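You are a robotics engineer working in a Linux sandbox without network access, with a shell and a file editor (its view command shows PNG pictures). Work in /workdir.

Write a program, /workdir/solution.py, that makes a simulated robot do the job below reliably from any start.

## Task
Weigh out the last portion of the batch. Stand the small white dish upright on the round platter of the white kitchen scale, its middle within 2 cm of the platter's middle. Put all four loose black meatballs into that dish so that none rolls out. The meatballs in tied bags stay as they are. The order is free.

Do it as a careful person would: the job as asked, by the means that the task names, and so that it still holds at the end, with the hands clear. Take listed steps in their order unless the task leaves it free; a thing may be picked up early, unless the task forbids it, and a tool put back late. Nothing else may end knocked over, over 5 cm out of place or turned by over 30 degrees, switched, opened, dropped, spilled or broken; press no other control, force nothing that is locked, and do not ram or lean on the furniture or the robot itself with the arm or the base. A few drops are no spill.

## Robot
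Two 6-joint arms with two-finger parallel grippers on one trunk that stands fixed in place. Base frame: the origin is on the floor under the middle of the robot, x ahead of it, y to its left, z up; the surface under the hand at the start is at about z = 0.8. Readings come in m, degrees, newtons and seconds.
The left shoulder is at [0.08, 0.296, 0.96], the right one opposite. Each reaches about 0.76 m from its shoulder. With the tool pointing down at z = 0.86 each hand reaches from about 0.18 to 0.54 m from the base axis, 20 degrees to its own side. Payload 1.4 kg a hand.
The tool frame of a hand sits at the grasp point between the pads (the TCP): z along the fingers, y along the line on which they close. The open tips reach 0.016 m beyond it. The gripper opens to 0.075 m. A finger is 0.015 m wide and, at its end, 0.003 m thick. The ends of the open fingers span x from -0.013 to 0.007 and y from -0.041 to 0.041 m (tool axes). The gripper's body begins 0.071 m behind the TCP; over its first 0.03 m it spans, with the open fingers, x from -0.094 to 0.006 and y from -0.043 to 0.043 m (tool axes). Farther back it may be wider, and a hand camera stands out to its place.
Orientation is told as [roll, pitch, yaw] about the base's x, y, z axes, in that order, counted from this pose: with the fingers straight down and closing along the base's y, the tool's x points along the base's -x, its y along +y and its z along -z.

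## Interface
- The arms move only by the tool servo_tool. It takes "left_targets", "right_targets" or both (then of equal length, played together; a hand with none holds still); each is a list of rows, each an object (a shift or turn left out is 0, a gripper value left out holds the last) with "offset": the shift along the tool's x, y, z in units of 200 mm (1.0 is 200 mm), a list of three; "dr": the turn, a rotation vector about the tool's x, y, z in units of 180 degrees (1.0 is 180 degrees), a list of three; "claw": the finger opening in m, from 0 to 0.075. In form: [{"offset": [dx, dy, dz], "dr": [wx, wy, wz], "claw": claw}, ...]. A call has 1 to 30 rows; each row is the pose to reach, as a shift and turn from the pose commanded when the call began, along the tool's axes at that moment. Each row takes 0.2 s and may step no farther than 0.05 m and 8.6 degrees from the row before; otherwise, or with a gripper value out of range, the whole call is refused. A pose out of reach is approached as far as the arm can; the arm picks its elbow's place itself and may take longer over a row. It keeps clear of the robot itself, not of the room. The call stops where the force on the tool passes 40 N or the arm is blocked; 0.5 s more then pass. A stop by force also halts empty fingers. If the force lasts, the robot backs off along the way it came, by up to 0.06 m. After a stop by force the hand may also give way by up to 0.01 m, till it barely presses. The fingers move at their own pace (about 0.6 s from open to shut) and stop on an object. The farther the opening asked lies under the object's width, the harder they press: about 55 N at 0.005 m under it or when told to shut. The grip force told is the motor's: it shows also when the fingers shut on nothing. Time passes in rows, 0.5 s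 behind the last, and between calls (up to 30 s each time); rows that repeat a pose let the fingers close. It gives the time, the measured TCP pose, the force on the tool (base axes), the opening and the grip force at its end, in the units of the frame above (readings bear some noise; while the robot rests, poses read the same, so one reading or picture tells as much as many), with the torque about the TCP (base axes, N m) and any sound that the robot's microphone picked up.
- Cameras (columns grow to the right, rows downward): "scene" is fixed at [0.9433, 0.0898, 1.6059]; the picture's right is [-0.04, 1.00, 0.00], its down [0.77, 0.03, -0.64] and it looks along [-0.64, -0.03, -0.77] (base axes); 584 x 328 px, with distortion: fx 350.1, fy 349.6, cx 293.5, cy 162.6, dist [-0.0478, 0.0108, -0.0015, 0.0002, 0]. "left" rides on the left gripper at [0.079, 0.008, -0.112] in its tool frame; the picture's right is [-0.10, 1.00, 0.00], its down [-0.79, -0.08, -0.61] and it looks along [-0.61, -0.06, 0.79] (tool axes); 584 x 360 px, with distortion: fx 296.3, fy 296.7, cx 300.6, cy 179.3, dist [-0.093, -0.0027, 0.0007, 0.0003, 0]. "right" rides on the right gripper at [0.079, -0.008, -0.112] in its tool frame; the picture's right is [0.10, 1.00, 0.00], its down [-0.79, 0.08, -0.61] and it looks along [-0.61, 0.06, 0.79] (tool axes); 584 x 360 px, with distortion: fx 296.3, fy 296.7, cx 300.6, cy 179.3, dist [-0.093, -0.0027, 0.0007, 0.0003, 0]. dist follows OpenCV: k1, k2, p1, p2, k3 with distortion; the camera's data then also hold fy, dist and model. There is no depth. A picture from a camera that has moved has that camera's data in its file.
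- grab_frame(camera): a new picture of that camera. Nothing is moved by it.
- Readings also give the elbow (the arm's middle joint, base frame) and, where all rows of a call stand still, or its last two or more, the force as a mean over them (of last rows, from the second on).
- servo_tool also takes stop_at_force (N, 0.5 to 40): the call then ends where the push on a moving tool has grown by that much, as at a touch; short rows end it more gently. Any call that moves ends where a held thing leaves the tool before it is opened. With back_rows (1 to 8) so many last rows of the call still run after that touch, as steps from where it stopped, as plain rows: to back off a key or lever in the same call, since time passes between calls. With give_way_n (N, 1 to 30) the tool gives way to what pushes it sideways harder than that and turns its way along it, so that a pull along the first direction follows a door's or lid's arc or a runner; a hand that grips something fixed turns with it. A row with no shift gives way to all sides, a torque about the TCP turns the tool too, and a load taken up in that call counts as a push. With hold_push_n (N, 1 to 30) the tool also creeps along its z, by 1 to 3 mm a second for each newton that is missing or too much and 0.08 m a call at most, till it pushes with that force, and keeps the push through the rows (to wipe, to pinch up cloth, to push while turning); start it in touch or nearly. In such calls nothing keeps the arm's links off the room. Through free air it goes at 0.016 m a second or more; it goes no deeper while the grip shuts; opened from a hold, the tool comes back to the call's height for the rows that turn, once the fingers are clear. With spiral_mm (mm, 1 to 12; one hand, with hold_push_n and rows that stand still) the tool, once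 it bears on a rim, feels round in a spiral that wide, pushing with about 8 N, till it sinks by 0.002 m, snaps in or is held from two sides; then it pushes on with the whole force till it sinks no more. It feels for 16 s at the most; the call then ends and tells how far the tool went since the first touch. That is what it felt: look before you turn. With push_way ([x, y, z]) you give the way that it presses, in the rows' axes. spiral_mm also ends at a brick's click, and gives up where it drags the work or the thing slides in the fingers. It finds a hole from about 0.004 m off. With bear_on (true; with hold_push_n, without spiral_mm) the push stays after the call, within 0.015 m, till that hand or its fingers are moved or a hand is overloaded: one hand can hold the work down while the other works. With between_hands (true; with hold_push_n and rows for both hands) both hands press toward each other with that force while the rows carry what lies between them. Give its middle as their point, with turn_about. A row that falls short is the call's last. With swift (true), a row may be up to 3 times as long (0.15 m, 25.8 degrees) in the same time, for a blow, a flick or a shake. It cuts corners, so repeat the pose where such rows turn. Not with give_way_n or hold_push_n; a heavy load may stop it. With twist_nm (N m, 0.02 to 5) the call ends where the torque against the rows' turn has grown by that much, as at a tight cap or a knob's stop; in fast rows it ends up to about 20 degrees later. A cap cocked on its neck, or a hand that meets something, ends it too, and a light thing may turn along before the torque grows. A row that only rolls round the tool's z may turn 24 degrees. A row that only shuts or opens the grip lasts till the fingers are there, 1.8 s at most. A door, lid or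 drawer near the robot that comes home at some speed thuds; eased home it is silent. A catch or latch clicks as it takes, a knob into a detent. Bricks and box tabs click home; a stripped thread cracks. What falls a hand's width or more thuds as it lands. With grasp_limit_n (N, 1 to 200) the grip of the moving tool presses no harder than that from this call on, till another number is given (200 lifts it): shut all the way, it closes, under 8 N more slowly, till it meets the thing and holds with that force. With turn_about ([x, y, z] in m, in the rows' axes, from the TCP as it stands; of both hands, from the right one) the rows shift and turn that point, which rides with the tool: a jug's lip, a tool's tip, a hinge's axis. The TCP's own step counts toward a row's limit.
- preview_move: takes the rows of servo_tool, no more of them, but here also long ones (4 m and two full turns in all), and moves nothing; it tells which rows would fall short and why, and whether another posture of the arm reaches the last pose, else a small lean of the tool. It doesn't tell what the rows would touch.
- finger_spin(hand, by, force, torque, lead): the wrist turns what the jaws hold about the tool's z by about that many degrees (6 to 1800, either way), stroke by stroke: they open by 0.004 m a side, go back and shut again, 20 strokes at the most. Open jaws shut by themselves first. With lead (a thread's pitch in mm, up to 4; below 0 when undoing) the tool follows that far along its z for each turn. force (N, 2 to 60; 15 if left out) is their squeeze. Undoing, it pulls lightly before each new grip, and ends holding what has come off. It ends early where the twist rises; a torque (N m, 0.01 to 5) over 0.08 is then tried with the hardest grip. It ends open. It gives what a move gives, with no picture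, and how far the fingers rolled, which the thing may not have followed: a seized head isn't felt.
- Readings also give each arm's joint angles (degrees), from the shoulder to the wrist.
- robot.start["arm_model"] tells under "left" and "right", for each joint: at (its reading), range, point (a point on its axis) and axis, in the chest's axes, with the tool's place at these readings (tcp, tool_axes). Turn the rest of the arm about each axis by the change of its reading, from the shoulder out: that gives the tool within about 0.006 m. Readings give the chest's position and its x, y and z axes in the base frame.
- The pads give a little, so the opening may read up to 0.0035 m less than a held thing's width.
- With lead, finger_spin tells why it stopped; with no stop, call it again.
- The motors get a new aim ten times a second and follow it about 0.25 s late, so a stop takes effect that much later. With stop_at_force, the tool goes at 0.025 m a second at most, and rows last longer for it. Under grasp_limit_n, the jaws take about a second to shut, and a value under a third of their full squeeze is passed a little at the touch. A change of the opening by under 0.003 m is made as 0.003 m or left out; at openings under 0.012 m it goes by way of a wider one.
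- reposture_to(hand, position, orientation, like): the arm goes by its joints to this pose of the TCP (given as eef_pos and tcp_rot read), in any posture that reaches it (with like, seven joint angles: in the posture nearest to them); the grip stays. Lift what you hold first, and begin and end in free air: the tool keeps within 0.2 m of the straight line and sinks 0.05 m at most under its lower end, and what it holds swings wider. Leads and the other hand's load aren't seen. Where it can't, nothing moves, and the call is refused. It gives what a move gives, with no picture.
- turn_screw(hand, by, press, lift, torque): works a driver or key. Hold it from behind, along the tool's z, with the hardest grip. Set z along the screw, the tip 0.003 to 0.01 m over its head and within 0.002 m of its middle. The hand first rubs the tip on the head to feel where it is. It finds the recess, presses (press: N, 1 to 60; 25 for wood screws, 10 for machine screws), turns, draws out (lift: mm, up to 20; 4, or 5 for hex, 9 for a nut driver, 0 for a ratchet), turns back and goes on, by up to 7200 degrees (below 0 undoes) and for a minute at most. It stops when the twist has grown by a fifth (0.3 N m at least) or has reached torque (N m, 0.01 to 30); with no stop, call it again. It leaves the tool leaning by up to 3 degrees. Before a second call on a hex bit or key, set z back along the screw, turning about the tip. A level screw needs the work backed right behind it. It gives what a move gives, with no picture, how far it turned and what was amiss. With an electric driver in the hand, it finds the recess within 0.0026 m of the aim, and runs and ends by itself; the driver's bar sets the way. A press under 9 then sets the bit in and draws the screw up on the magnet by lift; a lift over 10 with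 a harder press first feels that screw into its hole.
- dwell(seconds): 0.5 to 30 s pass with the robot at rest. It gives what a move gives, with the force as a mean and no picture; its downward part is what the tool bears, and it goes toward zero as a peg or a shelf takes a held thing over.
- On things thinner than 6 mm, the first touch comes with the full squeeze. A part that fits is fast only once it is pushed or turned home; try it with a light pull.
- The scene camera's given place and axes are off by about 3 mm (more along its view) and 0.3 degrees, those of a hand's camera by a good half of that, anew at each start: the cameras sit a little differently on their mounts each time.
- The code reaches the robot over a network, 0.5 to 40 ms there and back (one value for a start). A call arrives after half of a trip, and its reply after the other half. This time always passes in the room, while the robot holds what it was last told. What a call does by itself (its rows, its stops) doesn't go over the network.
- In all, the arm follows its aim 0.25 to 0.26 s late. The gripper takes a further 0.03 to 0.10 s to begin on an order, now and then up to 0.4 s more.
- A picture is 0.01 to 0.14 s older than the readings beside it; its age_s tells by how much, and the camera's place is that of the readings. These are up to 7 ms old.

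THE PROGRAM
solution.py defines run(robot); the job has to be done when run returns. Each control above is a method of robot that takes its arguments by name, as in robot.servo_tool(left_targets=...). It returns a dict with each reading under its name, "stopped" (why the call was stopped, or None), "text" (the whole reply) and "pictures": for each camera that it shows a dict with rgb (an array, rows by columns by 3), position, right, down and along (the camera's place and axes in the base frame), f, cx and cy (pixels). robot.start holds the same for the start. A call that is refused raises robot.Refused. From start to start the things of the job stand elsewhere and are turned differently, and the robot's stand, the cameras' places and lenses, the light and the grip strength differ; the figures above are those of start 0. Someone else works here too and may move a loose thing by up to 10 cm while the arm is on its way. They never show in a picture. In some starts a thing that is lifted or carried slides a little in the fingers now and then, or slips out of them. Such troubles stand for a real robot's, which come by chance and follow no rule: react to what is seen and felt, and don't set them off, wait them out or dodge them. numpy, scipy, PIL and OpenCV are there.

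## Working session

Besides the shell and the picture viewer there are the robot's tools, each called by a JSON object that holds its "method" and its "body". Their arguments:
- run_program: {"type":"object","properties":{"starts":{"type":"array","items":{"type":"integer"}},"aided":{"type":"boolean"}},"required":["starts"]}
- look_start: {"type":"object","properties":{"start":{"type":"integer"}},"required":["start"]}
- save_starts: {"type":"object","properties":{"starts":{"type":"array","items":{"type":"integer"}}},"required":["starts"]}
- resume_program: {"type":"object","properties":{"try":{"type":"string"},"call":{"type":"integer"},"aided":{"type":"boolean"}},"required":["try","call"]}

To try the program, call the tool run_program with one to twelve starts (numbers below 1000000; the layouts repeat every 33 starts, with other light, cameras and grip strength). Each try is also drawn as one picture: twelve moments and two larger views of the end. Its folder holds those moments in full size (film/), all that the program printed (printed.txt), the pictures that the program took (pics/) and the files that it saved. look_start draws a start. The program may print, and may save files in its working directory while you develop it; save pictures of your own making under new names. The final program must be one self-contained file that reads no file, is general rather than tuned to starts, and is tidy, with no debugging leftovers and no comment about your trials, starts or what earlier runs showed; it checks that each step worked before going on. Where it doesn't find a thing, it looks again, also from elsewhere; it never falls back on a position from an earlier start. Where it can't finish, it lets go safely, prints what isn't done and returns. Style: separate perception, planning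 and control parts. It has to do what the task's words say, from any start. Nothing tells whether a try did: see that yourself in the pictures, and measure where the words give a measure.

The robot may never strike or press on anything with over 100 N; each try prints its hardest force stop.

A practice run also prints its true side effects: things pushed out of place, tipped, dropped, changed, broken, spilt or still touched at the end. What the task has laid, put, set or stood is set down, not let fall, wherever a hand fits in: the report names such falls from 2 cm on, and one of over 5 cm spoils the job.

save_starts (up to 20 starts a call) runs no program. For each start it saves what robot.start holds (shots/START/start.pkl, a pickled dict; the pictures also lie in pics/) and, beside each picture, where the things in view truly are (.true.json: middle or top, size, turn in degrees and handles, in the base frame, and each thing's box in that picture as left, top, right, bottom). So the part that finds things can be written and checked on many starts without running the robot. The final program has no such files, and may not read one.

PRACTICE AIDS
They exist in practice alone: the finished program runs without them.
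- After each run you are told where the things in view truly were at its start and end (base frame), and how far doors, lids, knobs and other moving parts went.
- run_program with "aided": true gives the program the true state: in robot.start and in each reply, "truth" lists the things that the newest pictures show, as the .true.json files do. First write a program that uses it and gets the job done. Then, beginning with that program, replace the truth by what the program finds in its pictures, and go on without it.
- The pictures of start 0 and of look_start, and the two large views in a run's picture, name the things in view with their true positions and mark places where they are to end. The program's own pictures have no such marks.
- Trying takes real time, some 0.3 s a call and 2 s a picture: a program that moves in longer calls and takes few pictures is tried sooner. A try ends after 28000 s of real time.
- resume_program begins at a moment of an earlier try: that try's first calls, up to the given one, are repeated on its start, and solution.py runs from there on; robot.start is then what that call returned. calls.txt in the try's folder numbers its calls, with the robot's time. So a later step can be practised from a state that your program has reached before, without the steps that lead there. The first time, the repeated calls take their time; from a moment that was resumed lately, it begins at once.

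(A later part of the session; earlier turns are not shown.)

```bash
cd /workdir/dev && ls -la . src && cat build.sh && cat src/a_base.py src/b_perception.py
```

```text
.:
total 115004
drwxr-xr-x 4 agent agent     4096 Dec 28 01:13 .
drwxr-xr-x 8 agent agent     4096 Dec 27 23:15 ..
-rw-r--r-- 1 agent agent     1159 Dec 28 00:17 an4.py
-rw-r--r-- 1 agent agent      771 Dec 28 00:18 an5.py
-rw-r--r-- 1 agent agent     1217 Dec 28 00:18 an6.py
-rw-r--r-- 1 agent agent 48609023 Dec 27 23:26 ba.pkl
-rw-r--r-- 1 agent agent     5600 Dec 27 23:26 ba.py
-rwxr-xr-x 1 agent agent      412 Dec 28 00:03 build.sh
-rw-r--r-- 1 agent agent     2575 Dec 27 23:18 cam.py
-rw-r--r-- 1 agent agent     2434 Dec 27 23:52 common.py
-rw-r--r-- 1 agent agent     5385 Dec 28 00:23 debug_tail.py
-rw-r--r-- 1 agent agent     1428 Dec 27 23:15 e1.py
-rw-r--r-- 1 agent agent      608 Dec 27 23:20 e2.py
-rw-r--r-- 1 agent agent     2096 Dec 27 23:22 e3.py
-rw-r--r-- 1 agent agent     1595 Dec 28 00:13 e4.py
-rw-r--r-- 1 agent agent     1415 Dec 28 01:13 e5.py
-rw-r--r-- 1 agent agent     1236 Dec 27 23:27 errfit.py
-rw-r--r-- 1 agent agent     2140 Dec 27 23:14 kin.py
-rw-r--r-- 1 agent agent     1659 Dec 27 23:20 mot.py
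-rw-r--r-- 1 agent agent 69019677 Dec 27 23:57 prep.pkl
-rw-r--r-- 1 agent agent     1005 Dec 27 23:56 prep.py
-rw-r--r-- 1 agent agent     1105 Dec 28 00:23 show.py
drwxr-xr-x 2 agent agent     4096 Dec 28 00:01 src
drwxr-xr-x 2 agent agent     4096 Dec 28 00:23 src_v1
-rw-r--r-- 1 agent agent     1665 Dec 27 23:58 t_balls.py
-rw-r--r-- 1 agent agent      827 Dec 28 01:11 t_dish.py
-rw-r--r-- 1 agent agent      714 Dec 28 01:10 t_inn.py
-rw-r--r-- 1 agent agent     1814 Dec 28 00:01 t_plan.py
-rw-r--r-- 1 agent agent     1065 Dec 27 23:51 t_search.py
-rw-r--r-- 1 agent agent     1769 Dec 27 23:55 t_tour.py
-rw-r--r-- 1 agent agent      797 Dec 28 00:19 v1.py

src:
total 80
drwxr-xr-x 2 agent agent  4096 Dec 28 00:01 .
drwxr-xr-x 4 agent agent  4096 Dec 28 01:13 ..
-rw-r--r-- 1 agent agent  9165 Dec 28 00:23 a_base.py
-rw-r--r-- 1 agent agent 17319 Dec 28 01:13 b_perception.py
-rw-r--r-- 1 agent agent  9099 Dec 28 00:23 c_eyes.py
-rw-r--r-- 1 agent agent 10686 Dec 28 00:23 d_planning.py
-rw-r--r-- 1 agent agent  2900 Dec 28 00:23 e_control.py
-rw-r--r-- 1 agent agent  9520 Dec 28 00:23 f_job.py
#!/bin/bash
cd /workdir/dev
python3 - "$@" <<'P'
import sys,glob
parts=[open(f).read().strip('\n') for f in sorted(glob.glob('src/*.py'))]
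s='\n\n\n'.join(parts)+'\n'
if 'final' not in sys.argv: s+=open('debug_tail.py').read()
for extra in sys.argv[1:]:
    if extra.endswith('.py'): s+=open(extra).read()
compile(s,'solution.py','exec'); open('../solution.py','w').write(s); print(len(s.split('\n')),'lines')
P
"""Stand the small dish on the scale's platter and set the four loose meatballs into it.

The left arm does the job and the right arm stays out of its way. The parts are:
  models      the shapes of the things and of the hand, and the arm's kinematics
  perception  finds the things in pictures and learns how far the arm's readings are off
  planning    picks reachable grips and paths that keep clear of the things
  control     moves an arm through the play of its joints
  job         looks, does the next step, checks it, and repeats
Lengths are in metres, joint angles in degrees, and places in the base frame.
"""
import copy
import itertools
from collections import namedtuple

import cv2
import numpy as np
from scipy import fft
from scipy.spatial.transform import Rotation

# ======================================================================== models

TABLE = 0.8
UP = np.array([0.0, 0.0, 1.0])
DOWN_POSE = np.diag([-1.0, 1.0, -1.0])
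WORK_AREA = ((0.18, 0.98), (-0.45, 0.44))
SIDE_LIMIT, SIDE_HEIGHT = 0.4, 0.94
PARKING = np.array([0.27, -0.4, 1.0])
NO_POINTS = np.zeros((0, 3))
SHOULDER = np.eye(6)[1]

BALL_COUNT = 4
BALL_RADIUS = 0.013
DISH_RADIUS, DISH_HEIGHT = 0.042, 0.029
DISH_WALL, DISH_FLOOR = 0.0025, 0.008
DISH_SECTION = np.array([(0, 0.0068), (0.0285, 0.0068), (0.0358, 0.0145), (0.0392, 0.022), (0.0408, 0.0285)])
PLATTER_RADIUS, PLATTER_HEIGHT = 0.0697, 0.0378
SCALE_BOX, SCALE_OFFSET, SCALE_HEIGHT = (0.114, 0.08, 0.02), -0.035, 0.032
TRAY_BOX, TRAY_OPENING, TRAY_HEIGHT = (0.1628, 0.1113, 0.0415), (0.1502, 0.0977, 0.029), 0.048
TRAY_SECTION = np.array([(0, 0.046), (0.002, 0.0485), (0.014, 0.0485), (0.024, 0.005), (0.028, 0.0)])
TRAY_FLOOR = 0.0015

# A finger in the tool frame: z, x of its far edge, thickness. Its near face is flat.
FINGER = np.array([(0.016, -0.005, 0.0025), (0.0, -0.017, 0.0045), (-0.012, -0.026, 0.0065),
                   (-0.03, -0.039, 0.014), (-0.05, -0.062, 0.022), (-0.064, -0.094, 0.023)])
FINGER_FACE = 0.0065
FULLY_OPEN = 0.075

# Where a ball's centre and the dish's wall lie in the tool frame when they are held.
BALL_GRIP, RIM_GRIP = np.array([-0.002, 0.0, 0.009]), np.array([-0.003, 0.0, 0.008])
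RIM_POINT, RIM_SLOPE = np.array([0.0385, 0.0, 0.021]), 22.0


def unit(v):
    return v / np.maximum(np.linalg.norm(v, axis=-1, keepdims=True), 1e-12)


def turn(rotvec):
    """Rotation matrices of rotation vectors in degrees."""
    rotvec = np.asarray(rotvec, float)
    matrices = Rotation.from_rotvec(np.radians(rotvec).reshape(-1, 3)).as_matrix()
    return matrices.reshape(rotvec.shape[:-1] + (3, 3))


def turn_about(axis, degrees):
    return turn(np.asarray(degrees, float)[..., None] * np.eye(3)[axis])


def rotvec_of(matrix):
    """Rotation vectors in radians."""
    return Rotation.from_matrix(matrix.reshape(-1, 3, 3)).as_rotvec().reshape(matrix.shape[:-1])


def tool_axes(heading, pitch, lean=0.0):
    """The tool's axes with the fingers swung forward by pitch and sideways by lean."""
    return turn_about(2, heading) @ turn_about(0, lean) @ turn_about(1, -np.asarray(pitch)) @ DOWN_POSE


def axes_of(pose):
    """A thing's pose is x, y, z of its foot, its tilt about x and y, and its yaw."""
    return turn([pose[3], pose[4], 0.0]) @ turn_about(2, pose[5])


def to_base(pose, points):
    return points @ axes_of(pose).T + pose[:3]


def to_local(pose, points):
    return (points - pose[:3]) @ axes_of(pose)


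def standing(x, y, z=TABLE, yaw=0.0):
    return np.array([x, y, z, 0.0, 0.0, yaw])


def box_distance(xy, box):
    """Signed distance from a rounded rectangle given as half length, half width, corner radius."""
    d = np.abs(xy[..., :2]) - (np.array(box[:2]) - box[2])
    return np.linalg.norm(np.maximum(d, 0), axis=-1) + np.minimum(d.max(-1), 0) - box[2]


def section_distance(a, b, section):
    """Distance of the points (a, b) from a polyline."""
    best = np.full(np.shape(a), np.inf)
    for start, step in zip(section[:-1], np.diff(section, axis=0)):
        da, db = a - start[0], b - start[1]
        t = np.clip((da * step[0] + db * step[1]) / (step @ step), 0, 1)
        best = np.minimum(best, np.hypot(da - t * step[0], db - t * step[1]))
    return best


def finger_points(opening, levels):
    """Points on both fingers in the tool frame, as [finger, level, point, xyz]."""
    far = np.interp(-levels, -FINGER[:, 0], FINGER[:, 1])
    thick = np.interp(-levels, -FINGER[:, 0], FINGER[:, 2])
    across = np.array([0, 0.5, 1, 0, 0.5, 1])
    outer = np.array([0, 0, 0, 1, 1, 0.8])
    x = FINGER_FACE + (far - FINGER_FACE)[:, None] * across
    y = opening / 2 + thick[:, None] * outer
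    finger = np.stack([x, y, np.broadcast_to(levels[:, None], x.shape)], -1)
    return np.stack([finger, finger * [1, -1, 1]])


def hand_points(opening):
    """Points on the fingers, the gripper's body and the camera with its stalk, in the tool frame."""
    body = [(x, y, z) for x in (-0.094, -0.044, 0.0065) for y in np.linspace(-0.055, 0.055, 7)
            for z in (-0.07, -0.09)]
    stalk = [(x, 0.005, -0.125) for x in np.linspace(-0.01, 0.07, 7)]
    camera = [(0.086 + x, 0.009 + y, -0.121 + z) for x in (-0.015, 0, 0.015) for y in (-0.015, 0.015)
              for z in (-0.015, 0, 0.015)]
    fingers = finger_points(opening, np.linspace(0.016, -0.064, 15)).reshape(-1, 3)
    return np.vstack([fingers, body, stalk, camera])


def arm_parts(kinematics, joints, opening):
    """The links, the gripper and the fingers of an arm, each as points of a convex body."""
    tcp, tool, _, knuckles = kinematics.chain(joints)
    corners = np.vstack([np.eye(3), -np.eye(3)])
    links = [np.vstack([a + 0.06 * corners, b + 0.06 * corners]) for a, b in zip(knuckles[:-1], knuckles[1:])]
    return links + [hand_points(opening) @ tool.T + tcp]


class Kinematics:
    """An arm as its readings tell it. Every method takes one set of joint angles or a batch."""

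    ELBOW_LEAST = 27.0
    HOME = np.array([0.0, 27.0, 93.0, 60.0, 90.0, 0.0])

    def __init__(self, start, hand):
        model = start['arm_model'][hand]
        chest, origin = np.array(start['chest axes'], float).T, np.array(start['chest position'])
        self.used = [i for i, axis in enumerate(model['axis']) if any(axis)]
        self.at = np.array(model['at'])[self.used]
        self.points = np.array(model['point'])[self.used] @ chest.T + origin
        self.axes = unit(np.array(model['axis'])[self.used] @ chest.T)
        self.tcp = chest @ np.array(model['tcp']) + origin
        self.tool = Rotation.from_matrix(chest @ np.array(model['tool_axes']).T).as_matrix()
        self.low, self.high = (np.array(model['range'], float)[self.used] + [4.0, -4.0]).T
        self.low[2] = self.ELBOW_LEAST

    def chain(self, q):
        """The TCP, the tool's axes, and each joint's axis and point."""
        turns = turn((q - self.at)[..., None] * self.axes)
        rot, shift, axes, points = np.eye(3), np.zeros(q.shape[:-1] + (3,)), [], []
        for i, point in enumerate(self.points):
            points.append(rot @ point + shift)
            rot = rot @ turns[..., i, :, :]
            shift = points[-1] - rot @ point
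            axes.append(rot @ self.axes[i])
        return rot @ self.tcp + shift, rot @ self.tool, np.stack(axes, -2), np.stack(points, -2)

    def forward(self, q):
        return self.chain(q)[:2]

    def inverse(self, position, axes, seed=None):
        """Joint angles for tool poses, and whether each pose is within reach."""
        q = np.broadcast_to(self.HOME if seed is None else seed, np.shape(position)[:-1] + (6,)).copy()
        for _ in range(40):
            tcp, tool, joint_axes, joint_points = self.chain(q)
            error = np.concatenate([position - tcp, 0.2 * rotvec_of(axes @ np.swapaxes(tool, -1, -2))], -1)
            reached = np.linalg.norm(error, axis=-1) < 2e-4
            if reached.all():
                break
            rows = np.concatenate([np.cross(joint_axes, tcp[..., None, :] - joint_points), 0.2 * joint_axes], -1)
            normal = rows @ np.swapaxes(rows, -1, -2) + 1e-5 * np.eye(6)
            step = np.degrees(np.linalg.solve(normal, rows @ error[..., None])[..., 0])
            step /= np.maximum(1, np.abs(step).max(-1, keepdims=True) / 20)
            q = np.clip(q + step, self.low, self.high)
        return q, reached

    def at_ease(self, q):
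        """Whether joint angles leave some travel for corrections."""
        margin = np.array([3.0, 3.0, 9.0, 3.0, 3.0, 6.0])
        return np.all((q > self.low + margin) & (q < self.high - margin), -1)

    def corrected(self, offsets, shift, twist):
        """The arm with offsets on its joints' readings, a shift of the whole and a twist of the tool."""
        arm = copy.copy(self)
        arm.at = self.at - offsets
        shift = shift + self.forward(self.HOME)[0] - arm.forward(self.HOME)[0]
        arm.points, arm.tcp, arm.tool = self.points + shift, self.tcp + shift, self.tool @ turn(twist)
        return arm

    def heading(self, position):
        """The direction from the shoulder to a place."""
        d = np.asarray(position) - self.points[0]
        return np.degrees(np.arctan2(d[..., 1], d[..., 0]))


# ==================================================================== perception

# Edge points of a thing in its own frame. Seen from the camera along a tangent, the right side is
# the darker one where the sign is 1, the lighter one where it is -1, and either where it is 0.
Outline = namedtuple('Outline', 'points tangents signs')


def join(*outlines):
    return Outline(*(np.concatenate(part) for part in zip(*outlines)))


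def ring(count):
    angles = (np.arange(count) + 0.5) * 2 * np.pi / count
    return np.stack([np.cos(angles), np.sin(angles), np.zeros(count)], -1)


def circle_outline(radius, z, sign, count):
    return Outline(radius * ring(count) + z * UP, np.cross(UP, ring(count)), np.full(count, sign))


def line_outline(start, end, sign, count):
    tangent = unit(np.subtract(end, start))
    return Outline(np.linspace(start, end, count), np.tile(tangent, (count, 1)), np.full(count, sign))


def box_outline(box, z, sign, spacing):
    a, b, radius = box[0] - box[2], box[1] - box[2], box[2]
    corners = circle_outline(radius, z, sign, 4 * round(np.pi * radius / 2 / spacing))
    corners.points[:, :2] += np.sign(corners.points[:, :2]) * [a, b]
    sides = [line_outline((s * a, s * box[1], z), (-s * a, s * box[1], z), sign, round(2 * a / spacing))
             for s in (-1, 1)]
    ends = [line_outline((s * box[0], -s * b, z), (s * box[0], s * b, z), sign, round(2 * b / spacing))
            for s in (-1, 1)]
    return join(corners, *sides, *ends)


def key_strip_outline(z=0.0286):
    return join(line_outline((-0.129, -0.07, z), (-0.129, 0.066, z), 1, 36),
                line_outline((-0.1025, -0.07, z), (-0.1025, 0.066, z), -1, 36),
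                line_outline((-0.124, 0.003, z), (-0.107, 0.003, z), 1, 8),
                line_outline((-0.124, 0.064, z), (-0.107, 0.064, z), -1, 6),
                line_outline((-0.124, -0.0735, z), (-0.107, -0.0735, z), -1, 8))


def fingertip_outline():
    """The edges of the open fingers as the hand's camera sees them, in the tool frame."""
    corners = np.array([(0.0065, 0.044, -0.012), (0.0065, 0.04, 0.0145), (0.004, 0.0378, 0.0155),
                        (-0.0065, 0.0375, 0.014), (-0.026, 0.0375, -0.012)])
    return join(*(line_outline(a * (1, side, 1), b * (1, side, 1), -side, count)
                  for side in (1, -1) for a, b, count in zip(corners[:-1], corners[1:], (12, 3, 8, 8))))


OUTLINES = {
    'tray': join(box_outline(TRAY_BOX, 0.046, 1, 0.011), box_outline(TRAY_BOX, 0.046, 0, 0.016),
                 box_outline(TRAY_OPENING, TRAY_HEIGHT, -1, 0.011)),
    'scale': join(circle_outline(PLATTER_RADIUS, PLATTER_HEIGHT, 1, 50), key_strip_outline()),
    'dish': circle_outline(DISH_RADIUS - DISH_WALL / 2, DISH_HEIGHT, 0, 60),
    'ball': circle_outline(BALL_RADIUS, 0.0, -1, 32),
    'fingers': fingertip_outline(),
}
ROUGHNESS = {'tray': 0.0005, 'scale': 0.0005, 'dish': 0.001, 'ball': 0.0012, 'fingers': 0.0002}
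RIMS = {'tray': (TRAY_OPENING, 0.013, TRAY_HEIGHT), 'dish': ((DISH_RADIUS - DISH_WALL,) * 3, DISH_WALL, DISH_HEIGHT)}


class View:
    """One picture with its camera. A hand's picture has the arm's joint readings and is placed in the tool frame."""

    def __init__(self, picture, joints=None):
        self.joints = joints
        self.position = np.array(picture['position'], float)
        self.axes = Rotation.from_matrix(np.array([picture[k] for k in ('right', 'down', 'along')]).T).as_matrix()
        self.focal = np.array([picture['f'], picture.get('fy', picture['f'])])
        self.centre = np.array([picture['cx'], picture['cy']])
        self.dist = np.array(picture.get('dist', np.zeros(5)), float)
        self.light = np.log(picture['rgb'].astype(np.float32).mean(2) + 15)
        self.free = np.zeros(self.light.shape, np.uint8)
        self.free[2:-2, 2:-2] = 1

    def placed(self, position, axes):
        view = copy.copy(self)
        view.position, view.axes = position, axes
        return view

    def project(self, points):
        local = (points - self.position) @ self.axes
        depth = np.maximum(local[..., 2], 1e-4)
        x, y = local[..., 0] / depth, local[..., 1] / depth
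        r2 = np.minimum(x * x + y * y, 2.5)
        k1, k2, p1, p2, k3 = self.dist
        gain = 1 + r2 * (k1 + r2 * (k2 + r2 * k3))
        return np.stack([x * gain + 2 * p1 * x * y + p2 * (r2 + 2 * x * x),
                         y * gain + p1 * (r2 + 2 * y * y) + 2 * p2 * x * y], -1) * self.focal + self.centre

    def scale(self, points):
        """Pixels per metre at these points."""
        return self.focal[0] / np.linalg.norm(points - self.position, axis=-1)

    def facing(self, points):
        """Axes at these points whose z points at the camera."""
        z = unit(self.position - points)
        x = unit(np.cross(z, self.axes[:, 1]))
        return np.stack([x, np.cross(z, x), z], -1)

    def sees(self, points):
        """Whether points fall within the picture and clear of the robot."""
        return sample(self.free, self.project(points), cv2.INTER_NEAREST) > 0

    def cover(self, points, margin):
        """Leave out the part of the picture that a convex body takes up."""
        points = points[(points - self.position) @ self.axes[:, 2] > 0.01]
        if len(points):
            hull = cv2.convexHull(np.clip(self.project(points), -4000, 4000).round().astype(np.int32))
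            cv2.fillConvexPoly(self.free, hull, 0)
            cv2.polylines(self.free, [hull], True, 0, 2 * margin)

    def gradient(self, blur):
        smooth = cv2.GaussianBlur(self.light, (0, 0), blur)
        return np.dstack([cv2.Sobel(smooth, -1, 1, 0), cv2.Sobel(smooth, -1, 0, 1)]) * (blur / 8)

    def flat_slopes(self, grid, faint):
        """Slopes of brightness over a level grid, as complex numbers whose size saturates above faint."""
        flat = cv2.GaussianBlur(sample(self.light, self.project(grid)), (0, 0), 0.8)
        slope = (cv2.Sobel(flat, -1, 0, 1) + 1j * cv2.Sobel(flat, -1, 1, 0)) / 8 * self.sees(grid)
        return (slope / (np.abs(slope) + faint)).astype(np.complex64)


def sample(image, pixels, interpolation=cv2.INTER_LINEAR):
    flat = np.clip(pixels, -9999, 9999).astype(np.float32).reshape(-1, 2)
    padded = np.resize(flat, (len(flat) // 1024 + 1, 1024, 2))
    values = cv2.remap(image, padded, None, interpolation)
    return values.reshape(-1, *image.shape[2:])[:len(flat)].reshape(pixels.shape[:-1] + image.shape[2:])


GRID_STEP = 0.002


def ground_grid(z, area=WORK_AREA):
    x, y = np.meshgrid(np.arange(*area[0], GRID_STEP), np.arange(*area[1], GRID_STEP), indexing='ij')
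    return np.stack([x, y, np.full_like(x, z)], -1)


def best_place(grid, scores, foot, yaw=0.0):
    x, y, _ = grid[np.unravel_index(scores.argmax(), scores.shape)]
    return scores.max(), standing(x, y, foot, yaw)


def search_outline(view, name, yaws):
    """The score and the pose of the best fit of an outline anywhere on the table."""
    points, tangents, signs = OUTLINES[name]
    grid = ground_grid(TABLE)
    size = [cv2.getOptimalDFTSize(n + int(np.linalg.norm(points, axis=1).max() / GRID_STEP)) for n in grid.shape[:2]]
    layers = []
    for z, signed in set(zip(points[:, 2], signs != 0)):
        slopes = view.flat_slopes(grid + z * UP, 0.04)
        field = slopes if signed else slopes ** 2 / (np.abs(slopes) + 1e-6)
        layers.append(((points[:, 2] == z) & ((signs != 0) == signed), fft.fft2(field, size)))
    found = []
    for yaw in yaws:
        rot = turn_about(2, yaw).T
        cells = np.round(points @ rot / GRID_STEP).astype(int)[:, :2]
        lefts = tangents @ rot @ [1j, -1, 0]
        weights = np.where(signs == 0, lefts ** 2, signs * lefts) / len(signs)
        total = 0
        for members, spectrum in layers:
            kernel = np.zeros(size, np.complex64)
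            np.add.at(kernel, tuple(cells[members].T), weights[members])
            total = total + spectrum * np.conj(fft.fft2(kernel))
        found.append(best_place(grid, fft.ifft2(total).real[:grid.shape[0], :grid.shape[1]], TABLE, yaw))
    return max(found, key=lambda pair: pair[0])


def search_dish(view, foot, allowed):
    """The score and the pose of the ring of the dish's size whose weaker half is clearest."""
    grid = ground_grid(foot + DISH_HEIGHT)
    slopes = view.flat_slopes(grid, 0.004)
    votes = []
    for x, y, _ in ring(24):
        across = slopes * np.complex64(x - 1j * y)
        radial = np.abs(across.real) - np.abs(across.imag)
        radii = (DISH_RADIUS + np.array([-0.004, -0.002, 0, 0.002])) / GRID_STEP
        votes.append(np.max([np.roll(radial, (-round(r * x), -round(r * y)), (0, 1)) for r in radii], 0))
    return best_place(grid, np.sort(votes, 0)[:12].mean(0) * allowed(grid), foot)


def edge_strength(slope, signs):
    return np.where(signs == 0, np.abs(slope), -slope * signs)


def nearest_edges(gradient, pixels, normals, signs, reach):
    """How far along its normal the strongest edge within reach lies from each pixel, and how clear it is."""
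    offsets = reach[:, None] * np.linspace(-1, 1, 33)
    slopes = sample(gradient, pixels[:, None] + offsets[..., None] * normals[:, None], cv2.INTER_CUBIC)
    strength = edge_strength((slopes * normals[:, None]).sum(-1), signs[:, None])
    best = strength.argmax(1)
    clear = np.tanh(np.maximum(strength.max(1) - 0.005, 0) / 0.02) * (best % 32 > 0)
    return offsets[np.arange(len(best)), best], clear


def align_edges(view, pixels, normals, signs, motions):
    """The mix of the possible motions of these pixels that lays them best on edges, by random search."""
    random = np.random.default_rng(0)
    _, sizes, ways = np.linalg.svd(np.einsum('nik,ni->nk', motions, normals), full_matrices=False)
    ways = ways[sizes > np.sqrt(len(pixels)) * 0.6]
    motions = (motions @ ways.T).reshape(len(pixels) * 2, len(ways))
    mean, spread = np.zeros(len(ways)), np.eye(len(ways))
    for _ in range(14 if len(ways) else 0):
        mixes = random.multivariate_normal(mean, spread, 1200)
        moves = (mixes @ motions.T).reshape(len(mixes), -1, 2)
        blur = np.clip(0.4 * (moves * normals).sum(-1).std(0).mean(), 1.0, 6.0)
        slopes = sample(view.gradient(blur) * view.free[..., None], pixels + moves)
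        strength = np.tanh(edge_strength((slopes * normals).sum(-1), signs) / 0.1) * np.where(signs == 0, 0.7, 1)
        best = mixes[np.argsort((mixes ** 2).sum(1) * 0.7 - strength.sum(1))[:60]]
        mean, spread = best.mean(0), np.atleast_2d(np.cov(best.T)) * 1.3
    return mean @ ways


def spread_of(shift, turned):
    return np.concatenate([np.broadcast_to(shift, 3), np.broadcast_to(turned, 3)])


class Estimate:
    """A Kalman filter over the errors of the arm and the cameras, and over the poses of the things."""

    ERRORS = {'joints': np.array([0.7, 1.0, 0.8, 3.5, 1.8, 1.8]), 'arm': spread_of(0.004, 0.4),
              'mount': spread_of((0.0015, 0.0015, 0.002), 0.2), 'scene': spread_of((0.003, 0.003, 0.006), 0.3)}
    DRIFT = {'arm': spread_of(0.0016, 0.4), 'scene': spread_of(0.0002, 0.0),
             'dish': spread_of((0.0015, 0.0015, 0.0), 0.0)}
    FRESH = {'tray': spread_of((0.008, 0.008, 0.0005), (0.1, 0.1, 2.5)),
             'scale': spread_of((0.008, 0.008, 0.0005), (0.1, 0.1, 2.5)),
             'dish': spread_of((0.005, 0.005, 0.0007), (0.5, 0.5, 0.0)),
             'ball': spread_of((0.003, 0.003, 0.001), 0.0)}
    IN_HAND = spread_of(0.005, (8.0, 8.0, 0.0))
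    ROWS = {name: i for i, name in enumerate([*ERRORS, *FRESH])}

    def __init__(self, kinematics):
        self.kinematics = kinematics
        self.state = np.zeros((len(self.ROWS), 6))
        self.cov = np.diag(np.concatenate([*self.ERRORS.values(), *self.FRESH.values()]) ** 2)
        self.known = set()

    def __getitem__(self, name):
        return self.state[self.ROWS[name]].copy()

    def place(self, name, pose, spread=None):
        """Start anew with a thing at about this pose."""
        block = slice(6 * self.ROWS[name], 6 * self.ROWS[name] + 6)
        self.state[self.ROWS[name]] = pose
        self.cov[block, :] = self.cov[:, block] = 0
        self.cov[block, block] = np.diag((self.FRESH[name] if spread is None else spread) ** 2)
        self.known.add(name)

    def loosen(self, name, spread):
        block = slice(6 * self.ROWS[name], 6 * self.ROWS[name] + 6)
        self.cov[block, block] += np.diag(spread ** 2)

    def moved(self, step):
        other = copy.copy(self)
        other.state = self.state + step.reshape(-1, 6)
        return other

    def arm(self):
        """The kinematics that tell where the tool truly is."""
        return self.kinematics.corrected(self['joints'], self['arm'][:3], self['arm'][3:])

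    def camera(self, view):
        """The view with its camera where it truly is."""
        error = self['scene' if view.joints is None else 'mount']
        position, axes = view.position + view.axes @ error[:3], view.axes @ turn(error[3:])
        if view.joints is not None:
            tcp, tool = self.arm().forward(view.joints)
            position, axes = tcp + tool @ position, tool @ axes
        return view.placed(position, axes)

    def in_sight(self, camera, points):
        """Whether the camera sees these points past the robot and past the rims of the tray and the dish."""
        visible = camera.sees(points)
        for name in self.known & set(RIMS):
            opening, width, height = RIMS[name]
            local, eye = to_local(self[name], points), to_local(self[name], camera.position)
            at_rim = local + (eye - local) * ((height - local[..., 2:]) / (eye[2] - local[..., 2:]))
            gap = box_distance(at_rim, opening)
            visible &= (local[..., 2] > height - 0.004) | np.where(box_distance(local, opening) < 0, gap < 0, gap > width)
        return visible

    def edges(self, view, names):
        """The camera, and the points and tangents of these things' outlines in the base frame."""
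        camera, points, tangents = self.camera(view), [], []
        for name in names:
            if name == 'fingers':
                origin, axes = self.arm().forward(view.joints)
            else:
                origin = self[name][:3]
                axes = camera.facing(origin) if name == 'ball' else axes_of(self[name])
            points.append(OUTLINES[name].points @ axes.T + origin)
            tangents.append(OUTLINES[name].tangents @ axes.T)
        return camera, np.vstack(points), np.vstack(tangents)

    def linearised(self, view, names, root):
        """The outlines' pixels, their normals, how root's columns move them, their visibility and their scale."""
        camera, points, tangents = self.edges(view, names)
        pixels = camera.project(points)
        normals = unit(camera.project(points + 1e-4 * tangents) - pixels)[:, ::-1] * [-1, 1]
        shifted = [self.moved(0.01 * column).edges(view, names) for column in root.T]
        motions = np.stack([(other.project(moved) - pixels) / 0.01 for other, moved, _ in shifted], -1)
        return pixels, normals, motions, self.in_sight(camera, points), camera.scale(points)

    def fitted(self, view, names):
        """The estimate after this picture, and for each thing in sight the share of its outline that fits."""
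        owners = np.concatenate([np.full(len(OUTLINES[name].signs), i) for i, name in enumerate(names)])
        signs = np.concatenate([OUTLINES[name].signs for name in names])
        roughness = np.array([ROUGHNESS[name] for name in names])[owners]
        sizes = np.sqrt(np.diag(self.cov)) + 1e-12
        values, vectors = np.linalg.eigh(self.cov / np.outer(sizes, sizes))
        root = sizes[:, None] * vectors[:, values > 1e-9] * np.sqrt(values[values > 1e-9])
        count = root.shape[1]
        pixels, normals, motions, visible, _ = self.linearised(view, names, root)
        if not visible.any():
            return self, {}
        mix = np.zeros(count + len(names))
        mix[:count] = align_edges(view, pixels[visible], normals[visible], signs[visible], motions[visible])
        pixels, normals, motions, visible, scale = self.moved(root @ mix[:count]).linearised(view, names, root)
        noise = np.hypot(0.5, roughness * scale)
        swelling = np.eye(len(names))[owners] * noise[:, None] * 0.7
        rows = np.hstack([np.einsum('nik,ni->nk', motions, normals), swelling])
        gradient, origin = view.gradient(0.9), mix.copy()
        for slack in (3.0, 2.0, 1.0, 1.0):
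            shift = rows @ (mix - origin)
            offsets, clear = nearest_edges(gradient, pixels + shift[:, None] * normals, normals, signs, slack + 2 * noise)
            target = offsets + rows @ mix
            for _ in range(3):
                misfit = (target - rows @ mix) / noise
                weights = 0.3 * visible * clear / (1 + misfit ** 2) / noise ** 2
                information = np.eye(len(mix)) + rows.T @ (rows * weights[:, None])
                mix = np.linalg.solve(information, rows.T @ (weights * target))
        result = self.moved(root @ mix[:count])
        result.cov = root @ np.linalg.inv(information)[:count, :count] @ root.T
        fits = clear * (np.abs(misfit) < 1.5)
        return result, {name: fits[visible & (owners == i)].mean() for i, name in enumerate(names)
                        if visible[owners == i].mean() > 0.3}
```

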